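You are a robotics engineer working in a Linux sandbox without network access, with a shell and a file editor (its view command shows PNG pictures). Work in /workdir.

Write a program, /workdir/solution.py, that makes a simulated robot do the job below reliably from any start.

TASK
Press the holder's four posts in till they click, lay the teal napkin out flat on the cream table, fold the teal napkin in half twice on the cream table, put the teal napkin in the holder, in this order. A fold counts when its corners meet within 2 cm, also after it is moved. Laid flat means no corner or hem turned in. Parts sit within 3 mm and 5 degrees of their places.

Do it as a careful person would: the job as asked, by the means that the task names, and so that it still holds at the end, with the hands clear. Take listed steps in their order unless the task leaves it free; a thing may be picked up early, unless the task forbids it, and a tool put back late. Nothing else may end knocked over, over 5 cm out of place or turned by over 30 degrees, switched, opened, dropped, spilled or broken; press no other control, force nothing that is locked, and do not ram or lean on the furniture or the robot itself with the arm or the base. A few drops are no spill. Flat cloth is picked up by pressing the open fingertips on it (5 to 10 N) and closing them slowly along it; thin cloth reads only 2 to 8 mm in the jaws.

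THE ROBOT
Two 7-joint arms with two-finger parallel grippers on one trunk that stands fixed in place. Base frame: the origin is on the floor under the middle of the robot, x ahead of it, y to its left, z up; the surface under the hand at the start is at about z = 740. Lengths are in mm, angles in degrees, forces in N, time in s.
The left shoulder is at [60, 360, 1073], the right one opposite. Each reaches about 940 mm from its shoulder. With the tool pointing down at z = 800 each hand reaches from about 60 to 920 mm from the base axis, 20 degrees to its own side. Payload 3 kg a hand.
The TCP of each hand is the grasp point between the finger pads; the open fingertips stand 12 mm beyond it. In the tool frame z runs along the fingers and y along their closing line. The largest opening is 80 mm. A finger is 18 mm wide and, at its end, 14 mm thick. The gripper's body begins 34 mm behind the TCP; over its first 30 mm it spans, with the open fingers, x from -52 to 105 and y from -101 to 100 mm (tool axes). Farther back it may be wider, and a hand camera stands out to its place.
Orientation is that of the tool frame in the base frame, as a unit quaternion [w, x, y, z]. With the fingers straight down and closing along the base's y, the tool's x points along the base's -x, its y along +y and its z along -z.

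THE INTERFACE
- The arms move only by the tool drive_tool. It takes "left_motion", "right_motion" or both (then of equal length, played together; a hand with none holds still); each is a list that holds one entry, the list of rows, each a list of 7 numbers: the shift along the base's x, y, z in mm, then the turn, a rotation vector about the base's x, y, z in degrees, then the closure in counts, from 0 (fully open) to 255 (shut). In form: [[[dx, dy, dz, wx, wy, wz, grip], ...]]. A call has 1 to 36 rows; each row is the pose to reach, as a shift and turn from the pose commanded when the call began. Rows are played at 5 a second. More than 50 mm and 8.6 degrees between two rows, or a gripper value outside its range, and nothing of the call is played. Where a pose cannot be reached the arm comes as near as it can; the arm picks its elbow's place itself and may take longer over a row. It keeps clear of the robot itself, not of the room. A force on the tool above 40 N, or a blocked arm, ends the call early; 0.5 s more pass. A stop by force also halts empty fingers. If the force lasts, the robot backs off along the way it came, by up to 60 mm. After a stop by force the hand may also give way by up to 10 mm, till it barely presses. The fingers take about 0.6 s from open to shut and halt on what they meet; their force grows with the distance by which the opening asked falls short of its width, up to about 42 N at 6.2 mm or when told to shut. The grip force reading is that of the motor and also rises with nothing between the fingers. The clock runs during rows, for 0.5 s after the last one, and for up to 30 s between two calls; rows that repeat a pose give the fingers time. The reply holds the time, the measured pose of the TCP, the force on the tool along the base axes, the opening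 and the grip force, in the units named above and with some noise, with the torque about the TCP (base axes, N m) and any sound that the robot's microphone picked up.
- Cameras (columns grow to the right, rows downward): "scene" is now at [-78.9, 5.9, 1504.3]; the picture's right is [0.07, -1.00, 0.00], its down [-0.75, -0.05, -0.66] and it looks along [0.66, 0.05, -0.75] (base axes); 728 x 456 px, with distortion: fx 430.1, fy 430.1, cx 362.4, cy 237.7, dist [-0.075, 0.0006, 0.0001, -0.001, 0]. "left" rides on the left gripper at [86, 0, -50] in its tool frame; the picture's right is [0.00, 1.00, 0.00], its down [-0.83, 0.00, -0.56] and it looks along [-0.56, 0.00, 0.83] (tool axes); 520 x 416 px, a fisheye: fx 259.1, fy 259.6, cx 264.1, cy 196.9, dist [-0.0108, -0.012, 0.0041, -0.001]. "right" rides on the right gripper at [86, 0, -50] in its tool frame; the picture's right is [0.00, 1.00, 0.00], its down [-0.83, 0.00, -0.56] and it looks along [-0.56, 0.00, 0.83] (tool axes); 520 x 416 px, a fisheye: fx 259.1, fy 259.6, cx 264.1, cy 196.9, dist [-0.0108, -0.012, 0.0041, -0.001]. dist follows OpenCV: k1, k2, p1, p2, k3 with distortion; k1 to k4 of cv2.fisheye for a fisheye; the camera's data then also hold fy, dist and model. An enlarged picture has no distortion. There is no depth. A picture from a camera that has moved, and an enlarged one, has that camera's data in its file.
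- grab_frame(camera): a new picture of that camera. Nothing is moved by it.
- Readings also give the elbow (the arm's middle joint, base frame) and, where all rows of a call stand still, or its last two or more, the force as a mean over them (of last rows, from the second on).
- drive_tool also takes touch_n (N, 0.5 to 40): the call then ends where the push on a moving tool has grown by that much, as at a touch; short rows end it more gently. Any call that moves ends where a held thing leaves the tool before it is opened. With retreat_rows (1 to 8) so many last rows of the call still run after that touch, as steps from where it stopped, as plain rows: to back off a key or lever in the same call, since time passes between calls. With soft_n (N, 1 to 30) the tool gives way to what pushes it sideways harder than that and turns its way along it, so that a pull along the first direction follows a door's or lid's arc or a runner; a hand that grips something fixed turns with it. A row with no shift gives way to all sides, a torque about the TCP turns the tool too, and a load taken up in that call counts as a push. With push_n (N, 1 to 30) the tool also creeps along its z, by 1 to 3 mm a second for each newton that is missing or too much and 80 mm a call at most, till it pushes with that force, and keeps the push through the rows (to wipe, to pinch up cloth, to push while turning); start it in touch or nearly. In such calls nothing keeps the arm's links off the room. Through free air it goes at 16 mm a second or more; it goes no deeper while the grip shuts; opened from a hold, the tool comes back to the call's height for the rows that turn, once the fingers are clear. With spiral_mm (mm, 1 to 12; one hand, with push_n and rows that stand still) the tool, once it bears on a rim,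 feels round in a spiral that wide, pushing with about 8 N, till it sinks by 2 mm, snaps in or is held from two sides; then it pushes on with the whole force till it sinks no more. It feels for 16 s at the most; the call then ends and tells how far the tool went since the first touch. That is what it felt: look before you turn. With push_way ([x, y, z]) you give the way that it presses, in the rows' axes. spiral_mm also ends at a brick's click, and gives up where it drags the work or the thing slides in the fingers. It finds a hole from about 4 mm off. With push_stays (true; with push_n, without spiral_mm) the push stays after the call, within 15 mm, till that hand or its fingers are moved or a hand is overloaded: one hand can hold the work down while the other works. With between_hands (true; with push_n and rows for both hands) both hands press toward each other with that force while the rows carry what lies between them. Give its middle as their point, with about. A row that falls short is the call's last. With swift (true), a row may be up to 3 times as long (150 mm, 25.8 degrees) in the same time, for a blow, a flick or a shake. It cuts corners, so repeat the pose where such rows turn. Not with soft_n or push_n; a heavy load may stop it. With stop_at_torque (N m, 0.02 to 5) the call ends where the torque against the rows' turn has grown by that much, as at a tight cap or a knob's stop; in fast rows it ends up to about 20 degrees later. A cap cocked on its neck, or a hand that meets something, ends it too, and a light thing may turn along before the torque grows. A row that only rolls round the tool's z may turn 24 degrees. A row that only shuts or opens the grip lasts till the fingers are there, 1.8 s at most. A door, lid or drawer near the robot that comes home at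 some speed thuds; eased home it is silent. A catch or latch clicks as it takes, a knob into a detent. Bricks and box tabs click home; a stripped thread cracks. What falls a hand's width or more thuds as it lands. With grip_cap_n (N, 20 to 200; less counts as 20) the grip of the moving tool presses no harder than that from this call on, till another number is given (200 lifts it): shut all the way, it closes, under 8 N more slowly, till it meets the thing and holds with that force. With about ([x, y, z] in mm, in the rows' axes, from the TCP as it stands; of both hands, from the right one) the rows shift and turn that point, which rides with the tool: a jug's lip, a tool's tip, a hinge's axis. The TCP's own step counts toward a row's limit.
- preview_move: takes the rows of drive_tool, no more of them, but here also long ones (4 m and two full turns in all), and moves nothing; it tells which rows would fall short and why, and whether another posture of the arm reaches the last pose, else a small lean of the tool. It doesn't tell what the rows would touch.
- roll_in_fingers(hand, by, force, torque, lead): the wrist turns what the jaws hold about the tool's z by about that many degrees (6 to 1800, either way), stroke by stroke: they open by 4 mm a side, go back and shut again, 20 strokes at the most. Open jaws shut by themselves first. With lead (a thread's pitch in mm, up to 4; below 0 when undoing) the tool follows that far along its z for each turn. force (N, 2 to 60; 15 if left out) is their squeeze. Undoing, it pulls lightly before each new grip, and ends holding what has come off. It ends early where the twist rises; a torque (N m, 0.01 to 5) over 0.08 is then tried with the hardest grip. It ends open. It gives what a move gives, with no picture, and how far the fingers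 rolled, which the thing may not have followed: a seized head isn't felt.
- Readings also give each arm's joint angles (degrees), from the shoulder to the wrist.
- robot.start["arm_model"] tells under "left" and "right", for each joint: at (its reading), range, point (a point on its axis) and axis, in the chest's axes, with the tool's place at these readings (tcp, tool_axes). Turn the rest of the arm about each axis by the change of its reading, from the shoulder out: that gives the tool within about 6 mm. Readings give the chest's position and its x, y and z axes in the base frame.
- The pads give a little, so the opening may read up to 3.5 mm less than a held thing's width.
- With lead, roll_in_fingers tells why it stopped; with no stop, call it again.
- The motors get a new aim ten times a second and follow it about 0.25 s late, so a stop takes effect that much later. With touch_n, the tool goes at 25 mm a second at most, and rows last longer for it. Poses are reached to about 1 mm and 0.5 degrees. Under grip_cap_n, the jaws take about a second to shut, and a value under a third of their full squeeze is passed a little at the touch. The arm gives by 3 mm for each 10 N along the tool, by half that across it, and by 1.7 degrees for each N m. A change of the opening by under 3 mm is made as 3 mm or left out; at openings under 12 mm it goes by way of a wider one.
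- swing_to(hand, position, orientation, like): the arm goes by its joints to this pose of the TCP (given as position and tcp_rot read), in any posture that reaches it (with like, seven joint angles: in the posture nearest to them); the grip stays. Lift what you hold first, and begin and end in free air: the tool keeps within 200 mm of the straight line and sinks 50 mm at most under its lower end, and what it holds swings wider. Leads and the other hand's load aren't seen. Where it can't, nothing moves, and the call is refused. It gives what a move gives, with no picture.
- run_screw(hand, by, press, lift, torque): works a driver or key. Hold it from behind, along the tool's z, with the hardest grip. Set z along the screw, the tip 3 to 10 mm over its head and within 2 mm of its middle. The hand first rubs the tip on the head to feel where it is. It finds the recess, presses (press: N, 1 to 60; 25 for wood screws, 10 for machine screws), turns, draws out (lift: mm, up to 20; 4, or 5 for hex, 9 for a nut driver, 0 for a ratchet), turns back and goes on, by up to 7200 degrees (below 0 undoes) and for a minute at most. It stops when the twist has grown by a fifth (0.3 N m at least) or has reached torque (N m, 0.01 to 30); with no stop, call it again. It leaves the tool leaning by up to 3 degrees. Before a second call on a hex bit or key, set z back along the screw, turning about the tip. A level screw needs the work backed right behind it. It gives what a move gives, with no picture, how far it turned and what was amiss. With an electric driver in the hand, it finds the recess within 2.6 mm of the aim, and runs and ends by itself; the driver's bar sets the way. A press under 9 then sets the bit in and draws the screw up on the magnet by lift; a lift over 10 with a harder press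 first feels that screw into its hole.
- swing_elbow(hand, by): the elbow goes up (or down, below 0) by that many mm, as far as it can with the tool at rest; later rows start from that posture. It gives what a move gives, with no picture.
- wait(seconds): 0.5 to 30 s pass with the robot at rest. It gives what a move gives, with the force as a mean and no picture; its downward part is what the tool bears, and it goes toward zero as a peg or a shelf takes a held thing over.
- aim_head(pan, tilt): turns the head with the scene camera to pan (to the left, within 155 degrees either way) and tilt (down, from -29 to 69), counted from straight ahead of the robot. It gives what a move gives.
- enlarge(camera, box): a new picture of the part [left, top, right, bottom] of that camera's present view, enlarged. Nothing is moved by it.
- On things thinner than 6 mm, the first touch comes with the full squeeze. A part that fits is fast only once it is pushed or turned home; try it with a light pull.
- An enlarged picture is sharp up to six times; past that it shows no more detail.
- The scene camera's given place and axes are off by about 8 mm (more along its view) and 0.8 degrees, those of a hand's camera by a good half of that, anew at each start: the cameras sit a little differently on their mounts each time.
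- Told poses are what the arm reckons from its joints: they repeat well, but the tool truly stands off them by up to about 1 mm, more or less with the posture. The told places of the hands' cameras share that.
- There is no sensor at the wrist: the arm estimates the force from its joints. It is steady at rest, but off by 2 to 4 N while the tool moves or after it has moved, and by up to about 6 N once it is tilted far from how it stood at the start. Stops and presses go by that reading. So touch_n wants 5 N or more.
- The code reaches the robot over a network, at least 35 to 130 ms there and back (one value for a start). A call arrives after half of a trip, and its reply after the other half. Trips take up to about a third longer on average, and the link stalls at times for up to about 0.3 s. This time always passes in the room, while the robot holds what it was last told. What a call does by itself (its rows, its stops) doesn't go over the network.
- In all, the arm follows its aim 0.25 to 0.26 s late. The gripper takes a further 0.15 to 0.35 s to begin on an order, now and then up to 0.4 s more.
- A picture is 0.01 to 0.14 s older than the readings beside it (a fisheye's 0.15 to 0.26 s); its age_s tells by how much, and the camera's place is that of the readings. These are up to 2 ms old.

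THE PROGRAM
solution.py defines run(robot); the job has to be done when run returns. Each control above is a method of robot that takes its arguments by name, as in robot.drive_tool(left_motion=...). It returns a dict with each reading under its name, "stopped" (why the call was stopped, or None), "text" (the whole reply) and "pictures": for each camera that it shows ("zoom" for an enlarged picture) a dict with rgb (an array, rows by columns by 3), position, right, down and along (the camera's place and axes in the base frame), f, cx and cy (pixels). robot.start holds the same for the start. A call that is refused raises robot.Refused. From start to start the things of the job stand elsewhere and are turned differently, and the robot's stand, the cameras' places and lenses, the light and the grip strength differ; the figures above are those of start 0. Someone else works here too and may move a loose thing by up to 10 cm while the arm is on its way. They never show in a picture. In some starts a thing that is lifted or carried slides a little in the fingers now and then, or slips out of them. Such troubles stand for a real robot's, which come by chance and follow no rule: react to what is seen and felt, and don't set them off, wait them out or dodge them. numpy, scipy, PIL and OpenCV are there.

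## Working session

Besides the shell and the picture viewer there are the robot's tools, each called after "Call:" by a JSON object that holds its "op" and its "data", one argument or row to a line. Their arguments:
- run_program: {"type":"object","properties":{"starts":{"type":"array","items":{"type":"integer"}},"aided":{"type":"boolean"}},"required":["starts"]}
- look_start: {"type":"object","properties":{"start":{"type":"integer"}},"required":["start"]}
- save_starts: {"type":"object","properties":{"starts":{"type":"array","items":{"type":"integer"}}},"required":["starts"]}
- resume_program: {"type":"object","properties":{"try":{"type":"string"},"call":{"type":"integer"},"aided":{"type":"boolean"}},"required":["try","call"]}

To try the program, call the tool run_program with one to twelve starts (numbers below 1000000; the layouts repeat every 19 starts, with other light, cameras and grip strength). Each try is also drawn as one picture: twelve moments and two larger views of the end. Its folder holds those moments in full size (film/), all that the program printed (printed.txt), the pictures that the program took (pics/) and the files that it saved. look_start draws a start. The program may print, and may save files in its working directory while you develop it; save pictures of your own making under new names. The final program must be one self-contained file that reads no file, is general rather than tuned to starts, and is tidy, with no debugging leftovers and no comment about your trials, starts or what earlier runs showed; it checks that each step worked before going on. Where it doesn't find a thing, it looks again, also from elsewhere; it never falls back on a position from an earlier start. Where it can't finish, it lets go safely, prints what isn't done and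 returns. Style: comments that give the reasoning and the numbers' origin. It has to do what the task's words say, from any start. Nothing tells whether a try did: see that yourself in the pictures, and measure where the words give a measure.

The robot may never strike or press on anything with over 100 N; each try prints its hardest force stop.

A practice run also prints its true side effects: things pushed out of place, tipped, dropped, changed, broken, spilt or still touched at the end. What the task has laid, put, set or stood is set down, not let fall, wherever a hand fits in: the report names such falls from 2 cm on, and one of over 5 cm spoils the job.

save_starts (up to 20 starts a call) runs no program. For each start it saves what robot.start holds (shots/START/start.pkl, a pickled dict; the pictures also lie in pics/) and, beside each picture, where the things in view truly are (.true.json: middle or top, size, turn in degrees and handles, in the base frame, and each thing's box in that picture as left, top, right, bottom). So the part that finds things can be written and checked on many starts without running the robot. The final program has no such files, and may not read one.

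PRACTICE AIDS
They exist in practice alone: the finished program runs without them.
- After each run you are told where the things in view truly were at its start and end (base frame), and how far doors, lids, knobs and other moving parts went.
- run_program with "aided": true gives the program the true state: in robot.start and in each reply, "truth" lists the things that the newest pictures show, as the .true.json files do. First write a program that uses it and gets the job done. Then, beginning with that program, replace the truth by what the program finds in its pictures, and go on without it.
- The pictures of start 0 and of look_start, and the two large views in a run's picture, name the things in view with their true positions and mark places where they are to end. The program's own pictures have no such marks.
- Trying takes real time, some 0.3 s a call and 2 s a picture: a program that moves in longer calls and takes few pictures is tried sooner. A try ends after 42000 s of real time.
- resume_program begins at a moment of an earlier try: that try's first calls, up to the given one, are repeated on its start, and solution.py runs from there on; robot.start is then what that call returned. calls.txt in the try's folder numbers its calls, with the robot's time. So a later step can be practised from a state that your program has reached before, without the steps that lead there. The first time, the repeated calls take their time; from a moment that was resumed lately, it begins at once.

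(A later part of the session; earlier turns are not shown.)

```bash
cd /workdir && cat src/b_vision.py src/c_room.py
```

```text
# ---- The things, as measured on them ----
TABLE_SIZE = (690.0, 990.0)
HOLDER_SIDE, HOLDER_Z = 270.0, 758.0
HOLES = 121.0 * np.array([[1, 0], [0, 1], [-1, 0], [0, -1]])   # one in the middle of each side
HOLE_RADIUS = 7.3
BLOCK_SIZE, BLOCK_Z = (200.0, 40.0), 758.0
SEATS = np.array([[-75.0, 0], [-25, 0], [25, 0], [75, 0]])     # the posts' places in the block
POST_RADIUS, POST_LENGTH, POST_FOOT_Z = 7.0, 69.0, 744.0       # block and holder take 14 mm of it
BALL_RADIUS = 7.6                                              # a post ends in a ball at its top
POST_SEEN = 0.35                                               # posts score 0.5 to 0.8, bare table under 0.2
# The cameras' mount errors by the description: degrees, then mm, most along the view.
MOUNT_SPREAD = {camera: share * np.array([0.8, 0.8, 0.8, 8.0, 8.0, 20.0])
                for camera, share in (("scene", 1.0), ("left", 0.6), ("right", 0.6))}


# ---- Finding the rigid things ----

def tints(view, cream=np.zeros(3), blur=0.7):
    """Log red/green, log green/blue and log brightness, each less the table's own value.

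    Ratios hardly change in shadow, and taking the table as zero removes a camera's
    colour cast. In the first, teal is under -0.3, beech near 0.17, the holder near 0.35.
    """
    logs = np.log(cv2.GaussianBlur(view.rgb.astype(np.float32), (0, 0), blur) + 4.0)
    out = np.dstack([logs[..., 0] - logs[..., 1], logs[..., 1] - logs[..., 2], logs[..., 1]])
    return (out - cream).astype(np.float32)


def seen(view, points, margin=4):
    """Which points fall into the picture; a hand camera's own fingers and dark rim are left out."""
    uv = view.project(points)
    inside = np.all((uv > margin) & (uv < view.size - margin), axis=-1)
    if view.picture.get("model") == "fisheye":
        xy = (uv - view.middle) / view.focal
        # The fingertips begin 0.25 rad under the axis; the lens is dark beyond 1.05 rad.
        inside &= (xy[..., 1] < 0.24) & (np.linalg.norm(xy, axis=-1) < 1.0)
    return inside


def cream_of(view, area):
    """The table's tints in this camera: it fills most of that area, so the median is its own."""
    chart = Chart(np.mean(area, 0), 500.0, 8.0)
    grid = chart.grid(TABLE_Z)
    return np.median(view.sample(grid, tints(view))[chart.mask(area) & seen(view, grid)], axis=0)


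def best_rectangle(chart, score, size, angles, rim=0.0):
    """The pose at which a rectangle covers the most score, and its mean score there.

    With a rim, the score in a band that wide round it counts against it.
    """
    best = (-np.inf, None)
    half = math.ceil((math.hypot(*size) / 2 + 1.5 * rim) / chart.step) * chart.step
    stencil = Chart((0, 0), half, chart.step)
    for angle in angles:
        inner = stencil.mask(placed(rectangle(*size), (0, 0, angle)))
        band = stencil.mask(placed(rectangle(size[0] + 2 * rim, size[1] + 2 * rim), (0, 0, angle))) & ~inner
        kernel = inner / inner.sum() - band / max(band.sum(), 1)
        fit = cv2.filter2D(score.astype(np.float32), -1, kernel.astype(np.float32), borderType=cv2.BORDER_CONSTANT)
        _, value, _, cell = cv2.minMaxLoc(fit)
        if value > best[0]:
            best = (value, np.array([*chart.places(cell), angle]))
    return best[1], best[0]


def find_table(view, cream):
    chart = Chart((680.0, 50.0), np.array([560.0, 680.0]), 4.0)
    t = view.sample(chart.grid(TABLE_Z), tints(view, cream, 1.2))
    # The walls are yellower by 0.3, the counter is bluer by 0.12, the table's front is darker.
    top = (np.abs(t[..., 0]) < 0.06) & (t[..., 1] > -0.075) & (t[..., 1] < 0.12) & (t[..., 2] > -0.3)
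    pose, share = best_rectangle(chart, top, TABLE_SIZE, np.arange(-8.0, 8.1, 1.0))
    return pose if share > 0.5 else None


def box_edges(view, feature, pose, size, top_z, reach, light=None):
    """Points (place, side) of a flat box's outline, where the feature falls off outward."""
    corners = placed(rectangle(*size), pose)
    steps = np.arange(-reach, reach + 0.01, 0.25)
    found = []
    for side in range(4):
        a, b = corners[side], corners[(side + 1) % 4]
        out = -left_of(unit(b - a))
        # Where the camera sees the side face, the outline is that face's lower edge. A dark face runs
        # into its shadow there, so with `light` given the step from the top to the face is taken.
        slant = (view.eye[:2] - a) @ out / (view.eye[2] - top_z)
        image, z = (light, top_z) if light is not None and slant > 0.2 else (feature, TABLE_Z if slant > 0 else top_z)
        count = int(dist(a, b) / 4)
        feet = a + np.linspace(0.08, 0.92, count)[:, None] * (b - a)
        lines = feet[:, None] + steps[:, None] * out
        lines = np.dstack([lines, np.full(lines.shape[:2], z)])
        fall = -ndimage.gaussian_filter1d(view.sample(lines, image), 3.0, order=1, mode="nearest")
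        fall = ndimage.uniform_filter1d(fall, 3, axis=0)
        for row, i in enumerate(fall.argmax(1)):
            if 0 < i < len(steps) - 1 and fall[row, i] > 0.012 and seen(view, lines[row, i]):
                found.append((lines[row, i, :2], side))
    return found


def fit_box(view, feature, pose, size, top_z, reaches, slack, light=None):
    """A flat box's pose from its outline, and how many points of each side lie within `slack` of it."""
    for reach in reaches:
        edges = box_edges(view, feature, pose, size, top_z, reach, light)
        if len(edges) < 30:
            return pose, np.zeros(4, int)
        points, sides = np.array([e[0] for e in edges]), np.array([e[1] for e in edges])
        halves = np.where(sides % 2 == 0, size[1], size[0]) / 2

        def misfit(q):
            outward = np.array([heading(q[2] - 90 + 90 * s) for s in range(4)])[sides]
            return np.sum((points - q[:2]) * outward, axis=1) - halves

        pose = optimize.least_squares(misfit, pose, loss="soft_l1", f_scale=slack / 2).x
        fit = optimize.least_squares(misfit, pose, loss="cauchy", f_scale=slack / 2)
        pose = fit.x
    return pose, np.bincount(sides[np.abs(fit.fun) < slack], minlength=4)


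def find_holder(view, cream, table, loaded=False):
    """The holder's pose, or None. Glare gives parts of it the table's tint, so its outline decides.

    With `loaded`, the napkin may cover half of it.
    """
    chart = Chart(table, np.array([370.0, 520.0]), 3.0)
    grid = chart.grid(HOLDER_Z - 5)
    t = tints(view, cream)
    wood = np.clip(np.minimum(t[..., 0] / 0.2, 0.2 - t[..., 2] / 0.4), 0, 1) + loaded * 0.5 * (t[..., 0] < -0.15)
    score = view.sample(grid, wood.astype(np.float32)) * (seen(view, grid) & chart.mask(placed(rectangle(*TABLE_SIZE), table)))
    pose, share = best_rectangle(chart, score, (HOLDER_SIDE,) * 2, np.arange(-45.0, 45.0, 2.0), 20.0)
    if share < 0.3:
        return None
    outline = np.clip((t[..., 0] - 0.6 * t[..., 2]) / 0.5, 0, 1) * (t[..., 0] > -0.1)
    pose, counts = fit_box(view, outline, pose, (HOLDER_SIDE,) * 2, HOLDER_Z, (28.0, 12.0, 8.0), 4.0, t[..., 2])
    log("   holder", pose, round(share, 2), counts)  # DEV
    return pose if min(counts[0] + counts[2], counts[1] + counts[3]) >= 20 else None


def find_hole(view, guess, reach):
    """The middle of the dark hole within `reach` of a guess, or None."""
    if not seen(view, at(guess, HOLDER_Z), 12):
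        return None
    chart = Chart(guess, reach + 15.0, 0.5)
    light = np.log(view.sample(chart.grid(HOLDER_Z)).astype(np.float32).mean(2) + 6.0)
    radius = np.hypot(*(np.indices((51, 51)) - 25)) * chart.step
    disc, ring = radius < HOLE_RADIUS - 1, (radius > HOLE_RADIUS + 1.5) & (radius < 12.5)
    contrast = cv2.filter2D(light, -1, (ring / ring.sum() - disc / disc.sum()).astype(np.float32))
    contrast[np.linalg.norm(chart.grid(0)[..., :2] - guess[:2], axis=-1) > reach] = 0
    _, value, _, cell = cv2.minMaxLoc(contrast)
    if value < 0.25:
        return None
    # The rim is where it gets lighter outward; a circle through it is not misled by a shiny bottom.
    spokes = np.array([heading(a) for a in range(0, 360, 12)])
    steps = np.arange(3.0, 11.6, 0.25)
    rays = chart.places(cell) + spokes[:, None] * steps[:, None]
    profile = view.sample(np.dstack([rays, np.full(rays.shape[:2], HOLDER_Z)]), view.rgb.astype(np.float32)).mean(2)
    rim = rays[np.arange(len(spokes)), ndimage.gaussian_filter1d(profile, 3.0, order=1, mode="nearest").argmax(1)]
    fit = optimize.least_squares(lambda c: np.linalg.norm(rim - c[:2], axis=1) - c[2],
                                 [*chart.places(cell), HOLE_RADIUS], loss="cauchy", f_scale=0.4)
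    return fit.x[:2] if abs(fit.x[2] - HOLE_RADIUS) < 1.3 and np.median(np.abs(fit.fun)) < 0.7 else None


def holes_in(view, holder):
    """{number: place} of the holes that this view shows; nothing unless three or more form the holder's pattern."""
    found = {k: find_hole(view, guess, 15.0) for k, guess in enumerate(placed(HOLES, holder))}
    found = {k: place for k, place in found.items() if place is not None}
    if len(found) < 3:
        return {}
    # As complex numbers the places are shift + turn * pattern; a camera's error changes the scale a little.
    pattern = np.c_[np.ones(len(found)), HOLES[list(found)] @ [1, 1j]]
    places = np.array(list(found.values())) @ [1, 1j]
    misfit = pattern @ np.linalg.lstsq(pattern, places, rcond=None)[0] - places
    return found if np.abs(misfit).max() < 2.5 else {}


def fit_mounts(sightings, holder):
    """The cameras' mount errors and the holder's pose from (camera, picture, hole, pixel) sightings."""
    cameras = sorted({s[0] for s in sightings})

    def misfit(x):
        holes = placed(HOLES, x[:3])
        errors = {c: x[3 + 6 * i:9 + 6 * i] for i, c in enumerate(cameras)}
        # The told poses are good to about 0.7 mm, which weighs the holes against the spreads.
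        out = [(View(picture, errors[c]).on_level(pixel, HOLDER_Z)[0] - holes[k]) / 0.7
               for c, picture, k, pixel in sightings]
        return np.concatenate(out + [errors[c] / MOUNT_SPREAD[c] for c in cameras])

    fit = optimize.least_squares(misfit, np.r_[holder, np.zeros(6 * len(cameras))], loss="soft_l1", f_scale=2.0)
    log("   mounts", {c: fit.x[3 + 6 * i:9 + 6 * i] for i, c in enumerate(cameras)}, "rms", round(0.7 * np.sqrt(np.mean(fit.fun[:2 * len(sightings)] ** 2)), 2), "n", len(sightings), "holder", fit.x[:3])  # DEV
    return {c: fit.x[3 + 6 * i:9 + 6 * i] for i, c in enumerate(cameras)}, fit.x[:3]


def post_contrast(view, colours, feet, axes, sunk=0.0):
    """How well posts with these feet and axes (n by 3) fit the picture, `sunk` deep in a hole.

    One score each for the two sides, the ball and the foot: beech inside, another colour outside.
    """
    def units(v):
        return v / np.linalg.norm(v, axis=-1, keepdims=True)

    sight = units(feet + POST_LENGTH / 2 * axes - view.eye)
    across = units(np.cross(axes, sight))
    over = np.cross(sight, across)
    rim = np.cross(axes, across) * np.where(np.sum(axes * sight, 1, keepdims=True) < 0, 1, -1)
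    arc = np.array([heading(a) for a in np.linspace(20, 160, 10)])
    # Each mark: its place along the axis, across it, over it and on the foot's rim; its way out across and over.
    marks = np.array([(t, side * POST_RADIUS, 0, 0, side, 0) for side in (-1, 1) for t in np.linspace(sunk + 2, 52, 10)]
                     + [(POST_LENGTH - BALL_RADIUS, BALL_RADIUS * c, BALL_RADIUS * s, 0, c, s) for c, s in arc]
                     + [(sunk, POST_RADIUS * c, 0, POST_RADIUS * s, 0.5 * c, -1) for c, s in arc])
    places = feet[:, None] + marks[:, :4] @ np.stack([axes, across, over, rim], 1)
    outward = units(marks[:, 4:] @ np.stack([across, over], 1))
    inside, outside = (view.sample(places + s * outward, colours) for s in (-1.2, 1.2))
    step = np.linalg.norm((inside - outside) * [3, 3, 1], axis=-1)
    step = step / (step + 0.5) * np.clip(inside[..., 0] / 0.1, 0, 1) * seen(view, places)
    return step.reshape(-1, 4, 10).mean(2)


def find_upright_post(view, cream, guess, foot_z, reach):
    """The place of the upright post that fits best within `reach` of a guess, and its score."""
    colours, sunk = tints(view, cream), HOLDER_Z - foot_z if foot_z > TABLE_Z else 0.0
    place, best = np.asarray(guess[:2], float), []
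    # The last word is the foot's: the camera's mount was measured at that distance, not at the ball's.
    for half, step, parts in ((reach, 1.0, [0, 1, 2, 3]), (3.0, 0.25, [0, 1, 3])):
        feet = Chart(place, half, step).grid(foot_z).reshape(-1, 3)
        score = post_contrast(view, colours, feet, np.tile(UP, (len(feet), 1)), sunk)[:, parts].prod(1)
        place = feet[score.argmax(), :2]
        best.append(score.max() ** (1 / len(parts)))
    log("   post", place, "score", np.round(best, 2).tolist())  # DEV
    return place, best[0]


def yellowness(colours):
    """How much yellower than the table a colour is for its brightness: lit beech 0.15 to 0.25, all else under 0."""
    return colours[..., 1] + 0.55 * np.minimum(colours[..., 2], 0)


def find_lying_post(view, cream, guess, level):
    """The pose (middle, angle from foot to ball) of the post lying near a guessed one, and its score."""
    colours, pose = tints(view, cream), guess
    for half, step, turns in ((18.0, 1.5, range(-12, 13, 4)), (2.0, 0.5, range(-3, 4))):
        middles = Chart(pose, half, step).grid(level + POST_RADIUS).reshape(-1, 3)
        angles = [pose[2] + turn + flip for turn in turns for flip in (0, 180)]
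        axes = [np.tile(at(heading(angle), 0), (len(middles), 1)) for angle in angles]
        score = np.array([post_contrast(view, colours, middles - POST_LENGTH / 2 * a, a).prod(1) for a in axes])
        i, k = np.unravel_index(score.argmax(), score.shape)
        pose = np.r_[middles[k, :2], angles[i]]
    strip = placed(np.dstack(np.meshgrid(np.arange(-30, 30.1, 0.5), np.arange(-7, 7.1, 0.5))), pose)
    strip = view.sample(np.dstack([strip, np.full(strip.shape[:2], level + POST_RADIUS)]), colours)
    # The ball's end is the one with the neck, a crease 12 mm in from the end.
    crease = np.linalg.norm(ndimage.gaussian_filter(strip, (2, 2, 0), order=(0, 2, 0)).mean(0), axis=-1)
    if crease[9:27].max() > crease[-27:-9].max():
        pose[2] += 180
    log("   lying", pose, round(score.max() ** 0.25, 2), "crease", round(crease[9:27].max() * 1000, 1), round(crease[-27:-9].max() * 1000, 1), "yellow", round(float(np.median(yellowness(strip))), 2))  # DEV
    return pose, score.max() ** 0.25 * (np.median(yellowness(strip)) > 0.05)


def find_beech_bar(view, cream, table, known):
    """The pose of the post-sized patch of beech outside the known things (sets of points), or None."""
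    chart = Chart(table, np.array([345.0, 495.0]), 2.0)
    grid = chart.grid(TABLE_Z + 12)
    score = np.clip(yellowness(view.sample(grid, tints(view, cream))) / 0.1 - 0.3, 0, 1)
    score *= seen(view, grid) & chart.mask(placed(rectangle(TABLE_SIZE[0] - 24, TABLE_SIZE[1] - 30), table))
    for points in known:
        shade = view.eye + (points - view.eye) * (grid[0, 0, 2] - view.eye[2]) / (points[:, 2:] - view.eye[2])
< truncated lines 263-324 >
...].max(), TABLE_SIZE[1] / 2 - np.abs(own[:, 1]).max())

    def leeway(self, pose, jaws):
        """How far hand and fingers stay from the standing posts and from the holder's and the block's rims.

        These all rise from the table, so where a pose is clear, the way straight down to it is clear too.
        """
        posts = [*placed(HOLES, self.holder)[list(self.seated)], *placed(SEATS, self.block)[list(set(self.in_block))]]
        balls = [(*post, z, BALL_RADIUS) for post in posts
                 for z in np.linspace(HOLDER_Z, POST_FOOT_Z + POST_LENGTH - BALL_RADIUS, 7)]
        # The rims count from 4 mm under their tops, so that fingers may stand on those.
        boxes = placed(rectangle(HOLDER_SIDE, HOLDER_SIDE), self.holder), placed(rectangle(*BLOCK_SIZE), self.block)
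        rims = np.vstack([np.linspace(box, np.roll(box, 1, 0), 30).reshape(-1, 2) for box in boxes])
        balls = np.vstack(balls + [np.c_[rims, np.tile([HOLDER_Z - 4, 0.0], (len(rims), 1))]])
        own = (balls[:, :3] - pose.p) @ pose.rot
        span = np.array([FINGER[0] / 2, jaws / 2 + FINGER[1] + 1])
        return min(np.min(np.linalg.norm(own - np.clip(own, low, high), axis=1) - balls[:, 3])
                   for low, high in HAND_BOXES + [(at(-span, -34), at(span, TIP))])

    def clear(self, hand, pose, jaws):
        """Whether a hand may stand there: within reach, its body off walls and table, and 3 mm off the rigid things."""
        return (reaches(hand, pose) and self.wall_gap(pose) > 0 and min(pose.p[2] + HAND_BODY @ pose.rot[2]) > TABLE_Z + 12
                and (pose.p[2] > TRAVEL_Z or self.leeway(pose, jaws) > 3))

    def pose_at(self, hand, p, prefer=None, turns=range(-180, 181, 5), tilts=(0,), spare=0.0):
        """A pose at p that reach and walls allow, turned and tilted as little as may be; or None."""
        prefer = bearing(hand, p) if prefer is None else prefer
        for tilt in tilts:
            poses = [tilted(p, prefer + turn, tilt) for turn in turns]
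            poses = [pose for pose in poses if reaches(hand, pose, spare) and self.wall_gap(pose) > -10]
            if poses:
                return min(poses, key=lambda pose: abs(pose.yaw - prefer) - 4 * min(self.wall_gap(pose), 10))
        return None

    def travel(self, hand, goal, height=TRAVEL_Z, **options):
        """Up, across and down to a pose. False if the hand was stopped or fell short."""
        start = self.rig.pose(hand)
        way = [goal]
        if goal.p[2] < height:
            way.insert(0, goal.at_height(height))
        if start.p[2] < height - 3:
            way.insert(0, start.at_height(height))
        if dist(start.p[:2], goal.p[:2]) < 25 and abs(start.yaw - goal.yaw) < 10:
            way = [goal]
        reply = self.rig.follow({hand: way}, **options)
        self.mind_elbow(hand)
        return not reply["stopped"] and dist(self.rig.pose(hand).p, goal.p) < 8

    def mind_elbow(self, hand):
        """Untwists the left arm when its elbow, some 70 mm thick, strays toward the wall."""
        if hand == "left" and self.rig.now["left_elbow"][1] > self.table[1] + TABLE_SIZE[1] / 2 - 115:
            pose, joints = self.rig.pose(hand), list(self.rig.now["left_joint angles"])
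            joints[0], joints[2] = -bearing(hand, pose.p), 0.0
            self.rig.swing(hand, pose, joints)

    def park(self, hands=HANDS):
        """Takes the hands out of the head's view; by the joints, which also resets the elbows."""
        away = {h: self.rig.pose(h) for h in hands if dist(self.rig.pose(h).p, PARK[h].p) > 10}
        # Such a swing may sink by 50 mm.
        low = {h: pose.at_height(TRAVEL_Z + 55) for h, pose in away.items() if pose.p[2] < TRAVEL_Z + 50}
        if low:
            self.rig.go(low)
        for hand in away:
            self.rig.swing(hand, PARK[hand], PARK_JOINTS)

    def settle(self, hand, goal):
        """Takes out the millimetre or two by which a long move ends off its goal."""
        for _ in range(3):
            if dist(self.rig.pose(hand).p, goal.p) > 0.5:
                self.rig.go({hand: goal}, rest=1)

    # -- looking --

    def look_from(self, aim):
        """The head's view with that pan and tilt."""
        if dist(self.rig.now["head pan, tilt"], aim) > 1:
            self.rig.note(self.rig.robot.aim_head(pan=aim[0], tilt=aim[1]))
        return self.look("scene")

    def look_closely(self, outline):
        """An enlarged view from the head of that outline on the table."""
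        return self.rig.enlarge(self.look("scene"), [at(p, TABLE_Z) for p in outline])

    def look(self, camera):
        view = self.rig.look(camera)
        if camera not in self.cream:
            # Before the table is found: the part ahead of the robot that any table it works at covers.
            area = (placed(rectangle(450, 750), (675, 75, 0)) if self.table is None
                    else placed(rectangle(*TABLE_SIZE), self.table))
            self.cream[camera] = cream_of(view, area)
        return view

    def find_things(self):
        """Table, holder and block from the head's camera, turning the head if one is missing."""
        for aim in HEAD_AIMS:
            view, cream = self.look_from(aim), self.cream["scene"]
            table = find_table(view, cream)
            holder = None if table is None else find_holder(view, cream, table)
            block = None if holder is None else find_block(view, cream, table, holder)
            if block is not None:
                self.table, self.holder, self.block = table, holder, block
                return view
        raise Trouble("the table, the holder or the posts' block was not found")

    def survey(self):
        """Finds the things, and the cameras' mount errors from the holder's holes seen from several sides."""
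        self.park()
        scene = self.find_things()
        sightings = []

        def sight(camera, view):
            holder = find_holder(view, self.cream[camera], self.table)
            if holder is not None:
                holder[2] = self.holder[2] + wrap(holder[2] - self.holder[2], 90)
                if dist(holder[:2], self.holder[:2]) < 60:
                    sightings.extend((camera, view.picture, k, view.project(at(place, HOLDER_Z)))
                                     for k, place in holes_in(view, holder).items())

        sight("scene", self.rig.enlarge(scene, [at(p, HOLDER_Z) for p in placed(rectangle(400, 400), self.holder)]))
        for hand in HANDS:
            away = heading(bearing(hand, self.holder))
            short = max(0.0, dist(self.holder[:2], SHOULDER[hand][:2]) - 720)
            spot = self.holder[:2] - away * short
            spot[1] = max(spot[1], self.table[1] - TABLE_SIZE[1] / 2 + 150)
            for turn, z in ((40, 950), (-35, 1000), (-115, 1000)):
                self.travel(hand, Pose(at(spot, z), angle_of(away) + turn * SIDE[hand], away * min(short / 8, 15)), rest=1)
                sight(hand, self.look(hand))
            self.park([hand])
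        if min(sum(s[0] == camera for s in sightings) for camera in self.rig.mount) < 3:
            return False
        mounts, holder = fit_mounts(sightings, self.holder)
        self.rig.mount.update(mounts)
        self.find_things()
        if dist(holder[:2], self.holder[:2]) < 8:
            self.holder = holder
        return True

    def refind_holder(self):
        """The holder's pose anew from the head, with its holes keeping their numbers."""
        self.park()
        for aim, loaded in itertools.product(HEAD_AIMS, (False, True)):
            holder = find_holder(self.look_from(aim), self.cream["scene"], self.table, loaded)
            if holder is not None:
                self.holder = np.r_[holder[:2], self.holder[2] + wrap(holder[2] - self.holder[2], 90)]
                return
        raise Trouble("the holder is no longer to be seen")

    def refind_block(self):
        """The block's pose anew from the head, unless the closer look before still agrees with that."""
        self.park()
        block = find_block(self.look_from(HEAD_AIMS[0]), self.cream["scene"], self.table, self.holder)
        if block is not None and dist(block[:2], self.block[:2]) > 18:
            self.block = np.r_[block[:2], self.block[2] + wrap(block[2] - self.block[2], 180)]

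    def grip_post(self, hand, pose, foot_z):
        """Shuts the jaws on the upright post near that pose, after a last look; False if it isn't there."""
        self.travel(hand, pose.at_height(foot_z + POST_LENGTH + 47), opening=POST_JAWS, rest=1)
        place, score = find_upright_post(self.look(hand), self.cream[hand], pose.p, foot_z, 16.0)
        if score < POST_SEEN:
            return False
        pose = Pose(at(place, pose.p[2]), pose.yaw, pose.lean)
        above = pose.at_height(foot_z + POST_LENGTH + TIP + 6)
        self.rig.go({hand: above})
        self.settle(hand, above)
        self.rig.go({hand: pose}, touch_n=8)
        if self.rig.pose(hand).p[2] < above.p[2] - 15:     # past the post's top, so it is between the fingers
            self.settle(hand, pose)
            self.rig.set_jaws([hand], 0.0, rows=2)
        log("  grip", hand, pose, "w", self.rig.width(hand), "t", self.rig.now["time_s"])  # DEV
        if not self.holds_post(hand):
            self.let_go_post(hand)
        return self.holds_post(hand)

    def holds_post(self, hand):
        return abs(self.rig.width(hand) - 2 * POST_RADIUS) < 3.0

    def let_go_post(self, hand):
        self.rig.set_jaws([hand], POST_JAWS, rows=3)
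        self.rig.go({hand: self.rig.pose(hand).at_height(TRAVEL_Z)}, speed=150)

    def slide_holder(self, goal, near=10.0, square=5.0):
        """Slides the holder by a seated post to within `near` mm and `square` degrees of a pose."""
        for _ in range(6):
            self.refind_holder()
            self.home = self.holder if self.home is None else self.home
            log("  slide: holder", self.holder, "goal", goal, devtruth(self.rig, "napkin holder"), "t", self.rig.now["time_s"])  # DEV
            if dist(self.holder[:2], goal[:2]) < near and abs(self.holder[2] - goal[2]) < square:
                return True
            move = next(filter(None, (self.holder_move(hand, self.holder + part * (goal - self.holder))
                                      for part in (1.0, 0.5) for hand in HANDS[::-1])), None)
            if move is None:
                return False
            hand, start, end = move
            if self.grip_post(hand, start, POST_FOOT_Z):
                self.rig.go({hand: end}, speed=60)
                log("    slid", start, end, self.rig.force(hand), self.rig.now[hand + "_ft_torque"])  # DEV
                self.let_go_post(hand)
        return False

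    def holder_move(self, hand, goal):
        """(hand, pose at a post, pose at that post's goal), or None.

        A round post turns in the jaws under about 0.25 N m, so the one is taken about which the
        table's friction has the least moment: in line with the shift, or off it to suit the turn.
        """
        shift, turn = goal[:2] - self.holder[:2], goal[2] - self.holder[2]
        spin = 103.0 ** 2 * math.radians(turn)      # friction acts 103 mm from such a square's middle on average

        def moment(k):
            arms = [placed(HOLES[k], pose) - pose[:2] for pose in (self.holder, goal)]
            return max(abs(spin - left_of(arm) @ shift) for arm in arms)

        for k in sorted(self.seated, key=moment):
            here, there = (at(placed(HOLES[k], pose), HOLDER_GRIP_Z) for pose in (self.holder, goal))
            for swing in sorted(range(-100, 101, 10), key=abs):
                yaw = bearing(hand, here) + swing - turn / 2
                ends = Pose(here, yaw), Pose(there, yaw + turn)
                if all(reaches(hand, pose, 5.0) and self.wall_gap(pose) > 5 for pose in ends):
                    return (hand, *ends)
        return None

    def sight_block(self):
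        """Takes the block's exact pose from close by, True if it could; if it has been moved, the head finds it again."""
        for _ in range(3):
            spot = at(self.block, 915.0)
            spot[1] = min(spot[1], self.table[1] + TABLE_SIZE[1] / 2 - 115)
            spot[:2] = within_reach("left", spot, 750.0)
            along = wrap(self.block[2], 180)
            pose = self.pose_at("left", spot, along, tilts=(0, -15))
            if pose is not None and self.travel("left", pose, rest=1):
                view, cream = self.look("left"), self.cream["left"]
                rough = find_block(view, cream, self.table, self.holder)
                if rough is not None:
                    rough[2] = self.block[2] + wrap(rough[2] - self.block[2], 180)
                    exact = refine_block(view, cream, rough)
                    near = dist(rough[:2], self.block[:2]) < 40
                    self.block = rough if exact is None else exact
                    if exact is not None and near:
                        return True
                    continue
            self.refind_block()
        return False

    def teal_on_table(self, view, camera, chart):
        """The chart's cells where this view shows the napkin."""
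        teal = view.sample(chart.grid(TABLE_Z + 1), tints(view, self.cream[camera]))[..., 0] < -0.15
        return teal & seen(view, chart.grid(TABLE_Z)) & chart.mask(placed(rectangle(*TABLE_SIZE), self.table))

    def level_at(self, p):
        """The height of what lies under a place: the holder's top or the table's."""
        outline = placed(rectangle(HOLDER_SIDE, HOLDER_SIDE), self.holder).astype(np.float32)
        return HOLDER_Z if cv2.pointPolygonTest(outline, (float(p[0]), float(p[1])), False) > 0 else TABLE_Z

    def open_spot(self, radius):
        """A place that both hands reach, with bare table for up to that radius round it."""
        chart = Chart(self.table, np.array([360.0, 510.0]), 5.0)
        bare = (chart.mask(placed(rectangle(*TABLE_SIZE), self.table))
                & ~chart.mask(placed(rectangle(HOLDER_SIDE, HOLDER_SIDE), self.holder))
                & ~chart.mask(placed(rectangle(*BLOCK_SIZE), self.block))
                & ~self.teal_on_table(self.look("scene"), "scene", chart))
        space, places = ndimage.distance_transform_edt(bare) * chart.step, chart.grid(0)[..., :2]
        for hand in HANDS:
            span = np.linalg.norm(places - SHOULDER[hand][:2], axis=-1)
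            space[(span > 740) | (span < 430)] = 0
        score = np.minimum(space, radius) - 0.02 * np.linalg.norm(places - self.holder[:2], axis=-1)
        return places[np.unravel_index(score.argmax(), score.shape)]


def within_reach(hand, p, radius):
    """The level place nearest to p that lies within that radius of the hand's shoulder."""
    out = np.asarray(p[:2]) - SHOULDER[hand][:2]
    return SHOULDER[hand][:2] + unit(out) * min(np.linalg.norm(out), radius)
```

```bash
cd /workdir && tail -30 src/b_vision.py; sed -n 1,36p src/c_room.py
```

```text
    for points in known:
        shade = view.eye + (points - view.eye) * (grid[0, 0, 2] - view.eye[2]) / (points[:, 2:] - view.eye[2])
        hull = cv2.convexHull(shade[:, :2].astype(np.float32))[:, 0]
        score[ndimage.binary_dilation(chart.mask(hull), iterations=4)] = 0
    pose, share = best_rectangle(chart, score, (60.0, 12.0), np.arange(0.0, 180.0, 7.5), 12.0)
    log("   bar", pose, round(share, 2))  # DEV
    return pose if share > 0.3 else None


def beech_map(view, cream):
    """How like beech each pixel is, 0 to 1. Shadows on the table are tinted too, but darker for it."""
    t = tints(view, cream)
    return np.clip((t[..., 0] + 0.5 * t[..., 1] + 0.22 * np.minimum(t[..., 2], 0)) / 0.2, 0, 1) * (t[..., 0] < 0.42)


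def find_block(view, cream, table, holder):
    chart = Chart(table, np.array([360.0, 510.0]), 2.5)
    grid = chart.grid(BLOCK_Z - 6)
    free = chart.mask(placed(rectangle(TABLE_SIZE[0] - 8, TABLE_SIZE[1] - 8), table)) & seen(view, grid)
    free &= ~chart.mask(placed(rectangle(HOLDER_SIDE + 24, HOLDER_SIDE + 24), holder))
    score = view.sample(grid, beech_map(view, cream)) * free
    pose, share = best_rectangle(chart, score, BLOCK_SIZE, np.arange(-90.0, 90.0, 3.0), 14.0)
    return pose if share > 0.35 else None


def refine_block(view, cream, pose):
    """The block's pose from its outline in a close view, or None if the outline isn't there."""
    pose, counts = fit_box(view, beech_map(view, cream), pose, BLOCK_SIZE, BLOCK_Z, (12.0, 5.0, 3.0), 1.2)
    log("   block", pose, counts)  # DEV
    return pose if counts.sum() >= 35 and counts[1] + counts[3] >= 3 else None
# ---- The work place ----

PARK = {"left": Pose([430.0, 380.0, 1250.0]), "right": Pose([430.0, -330.0, 1250.0])}  # out of the head's view
PARK_JOINTS = (0, -33, 0, 124, 0, 89, 0)
HEAD_AIMS = ((8, 44), (20, 52), (-8, 52), (8, 36))     # the first takes in the whole table
TRAVEL_Z = 890.0    # a carried post's foot then clears the other posts and the crumpled napkin (about 830)
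POST_JAWS = 32.0    # leaves 9 mm a side round a post
HOLDER_GRIP_Z = 792.0   # the TCP at a seated post: the hand's body is then 13 mm over the others
# The hand's body with its camera, and the wrist above it (tool axes), from the robot's description.
HAND_BODY = np.array([[x, y, z] for x, y in ((-40, -101), (-40, 101), (40, 101), (110, 25), (110, -25), (40, -101))
                      for z in (-34, -100)] + [[-55, 0, -200], [55, 0, -200], [0, 55, -200], [0, -55, -200]], float)
HAND_BOXES = [((-40, -101, -100), (40, 101, -34)), ((-52, -30, -100), (110, 30, -34))]    # the same as two boxes


class Room:
    """What is known of the table and the rigid things on it, and safe ways round them."""

    def __init__(self, robot):
        self.rig = Rig(robot)
        self.cream = {}
        self.table = self.holder = self.block = None
        self.seated = set()     # the holder's holes that have their posts
        self.in_block = []      # the block's seats that may hold a post
        self.lane = 0.0         # the y along which the napkin is worked
        self.home = None        # where the holder stood before it was slid anywhere

    # -- moving --

    def wall_gap(self, pose):
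        """How far the hand stays inside the table's left, far and right edges, where walls and counter stand."""
        body = pose.p + HAND_BODY @ pose.rot.T
        u = heading(self.table[2])
        own = (body[:, :2] - self.table[:2]) @ np.array([u, left_of(u)]).T
        return min(TABLE_SIZE[0] / 2 - own[:, 0].max(), TABLE_SIZE[1] / 2 - np.abs(own[:, 1]).max())

    def leeway(self, pose, jaws):
```

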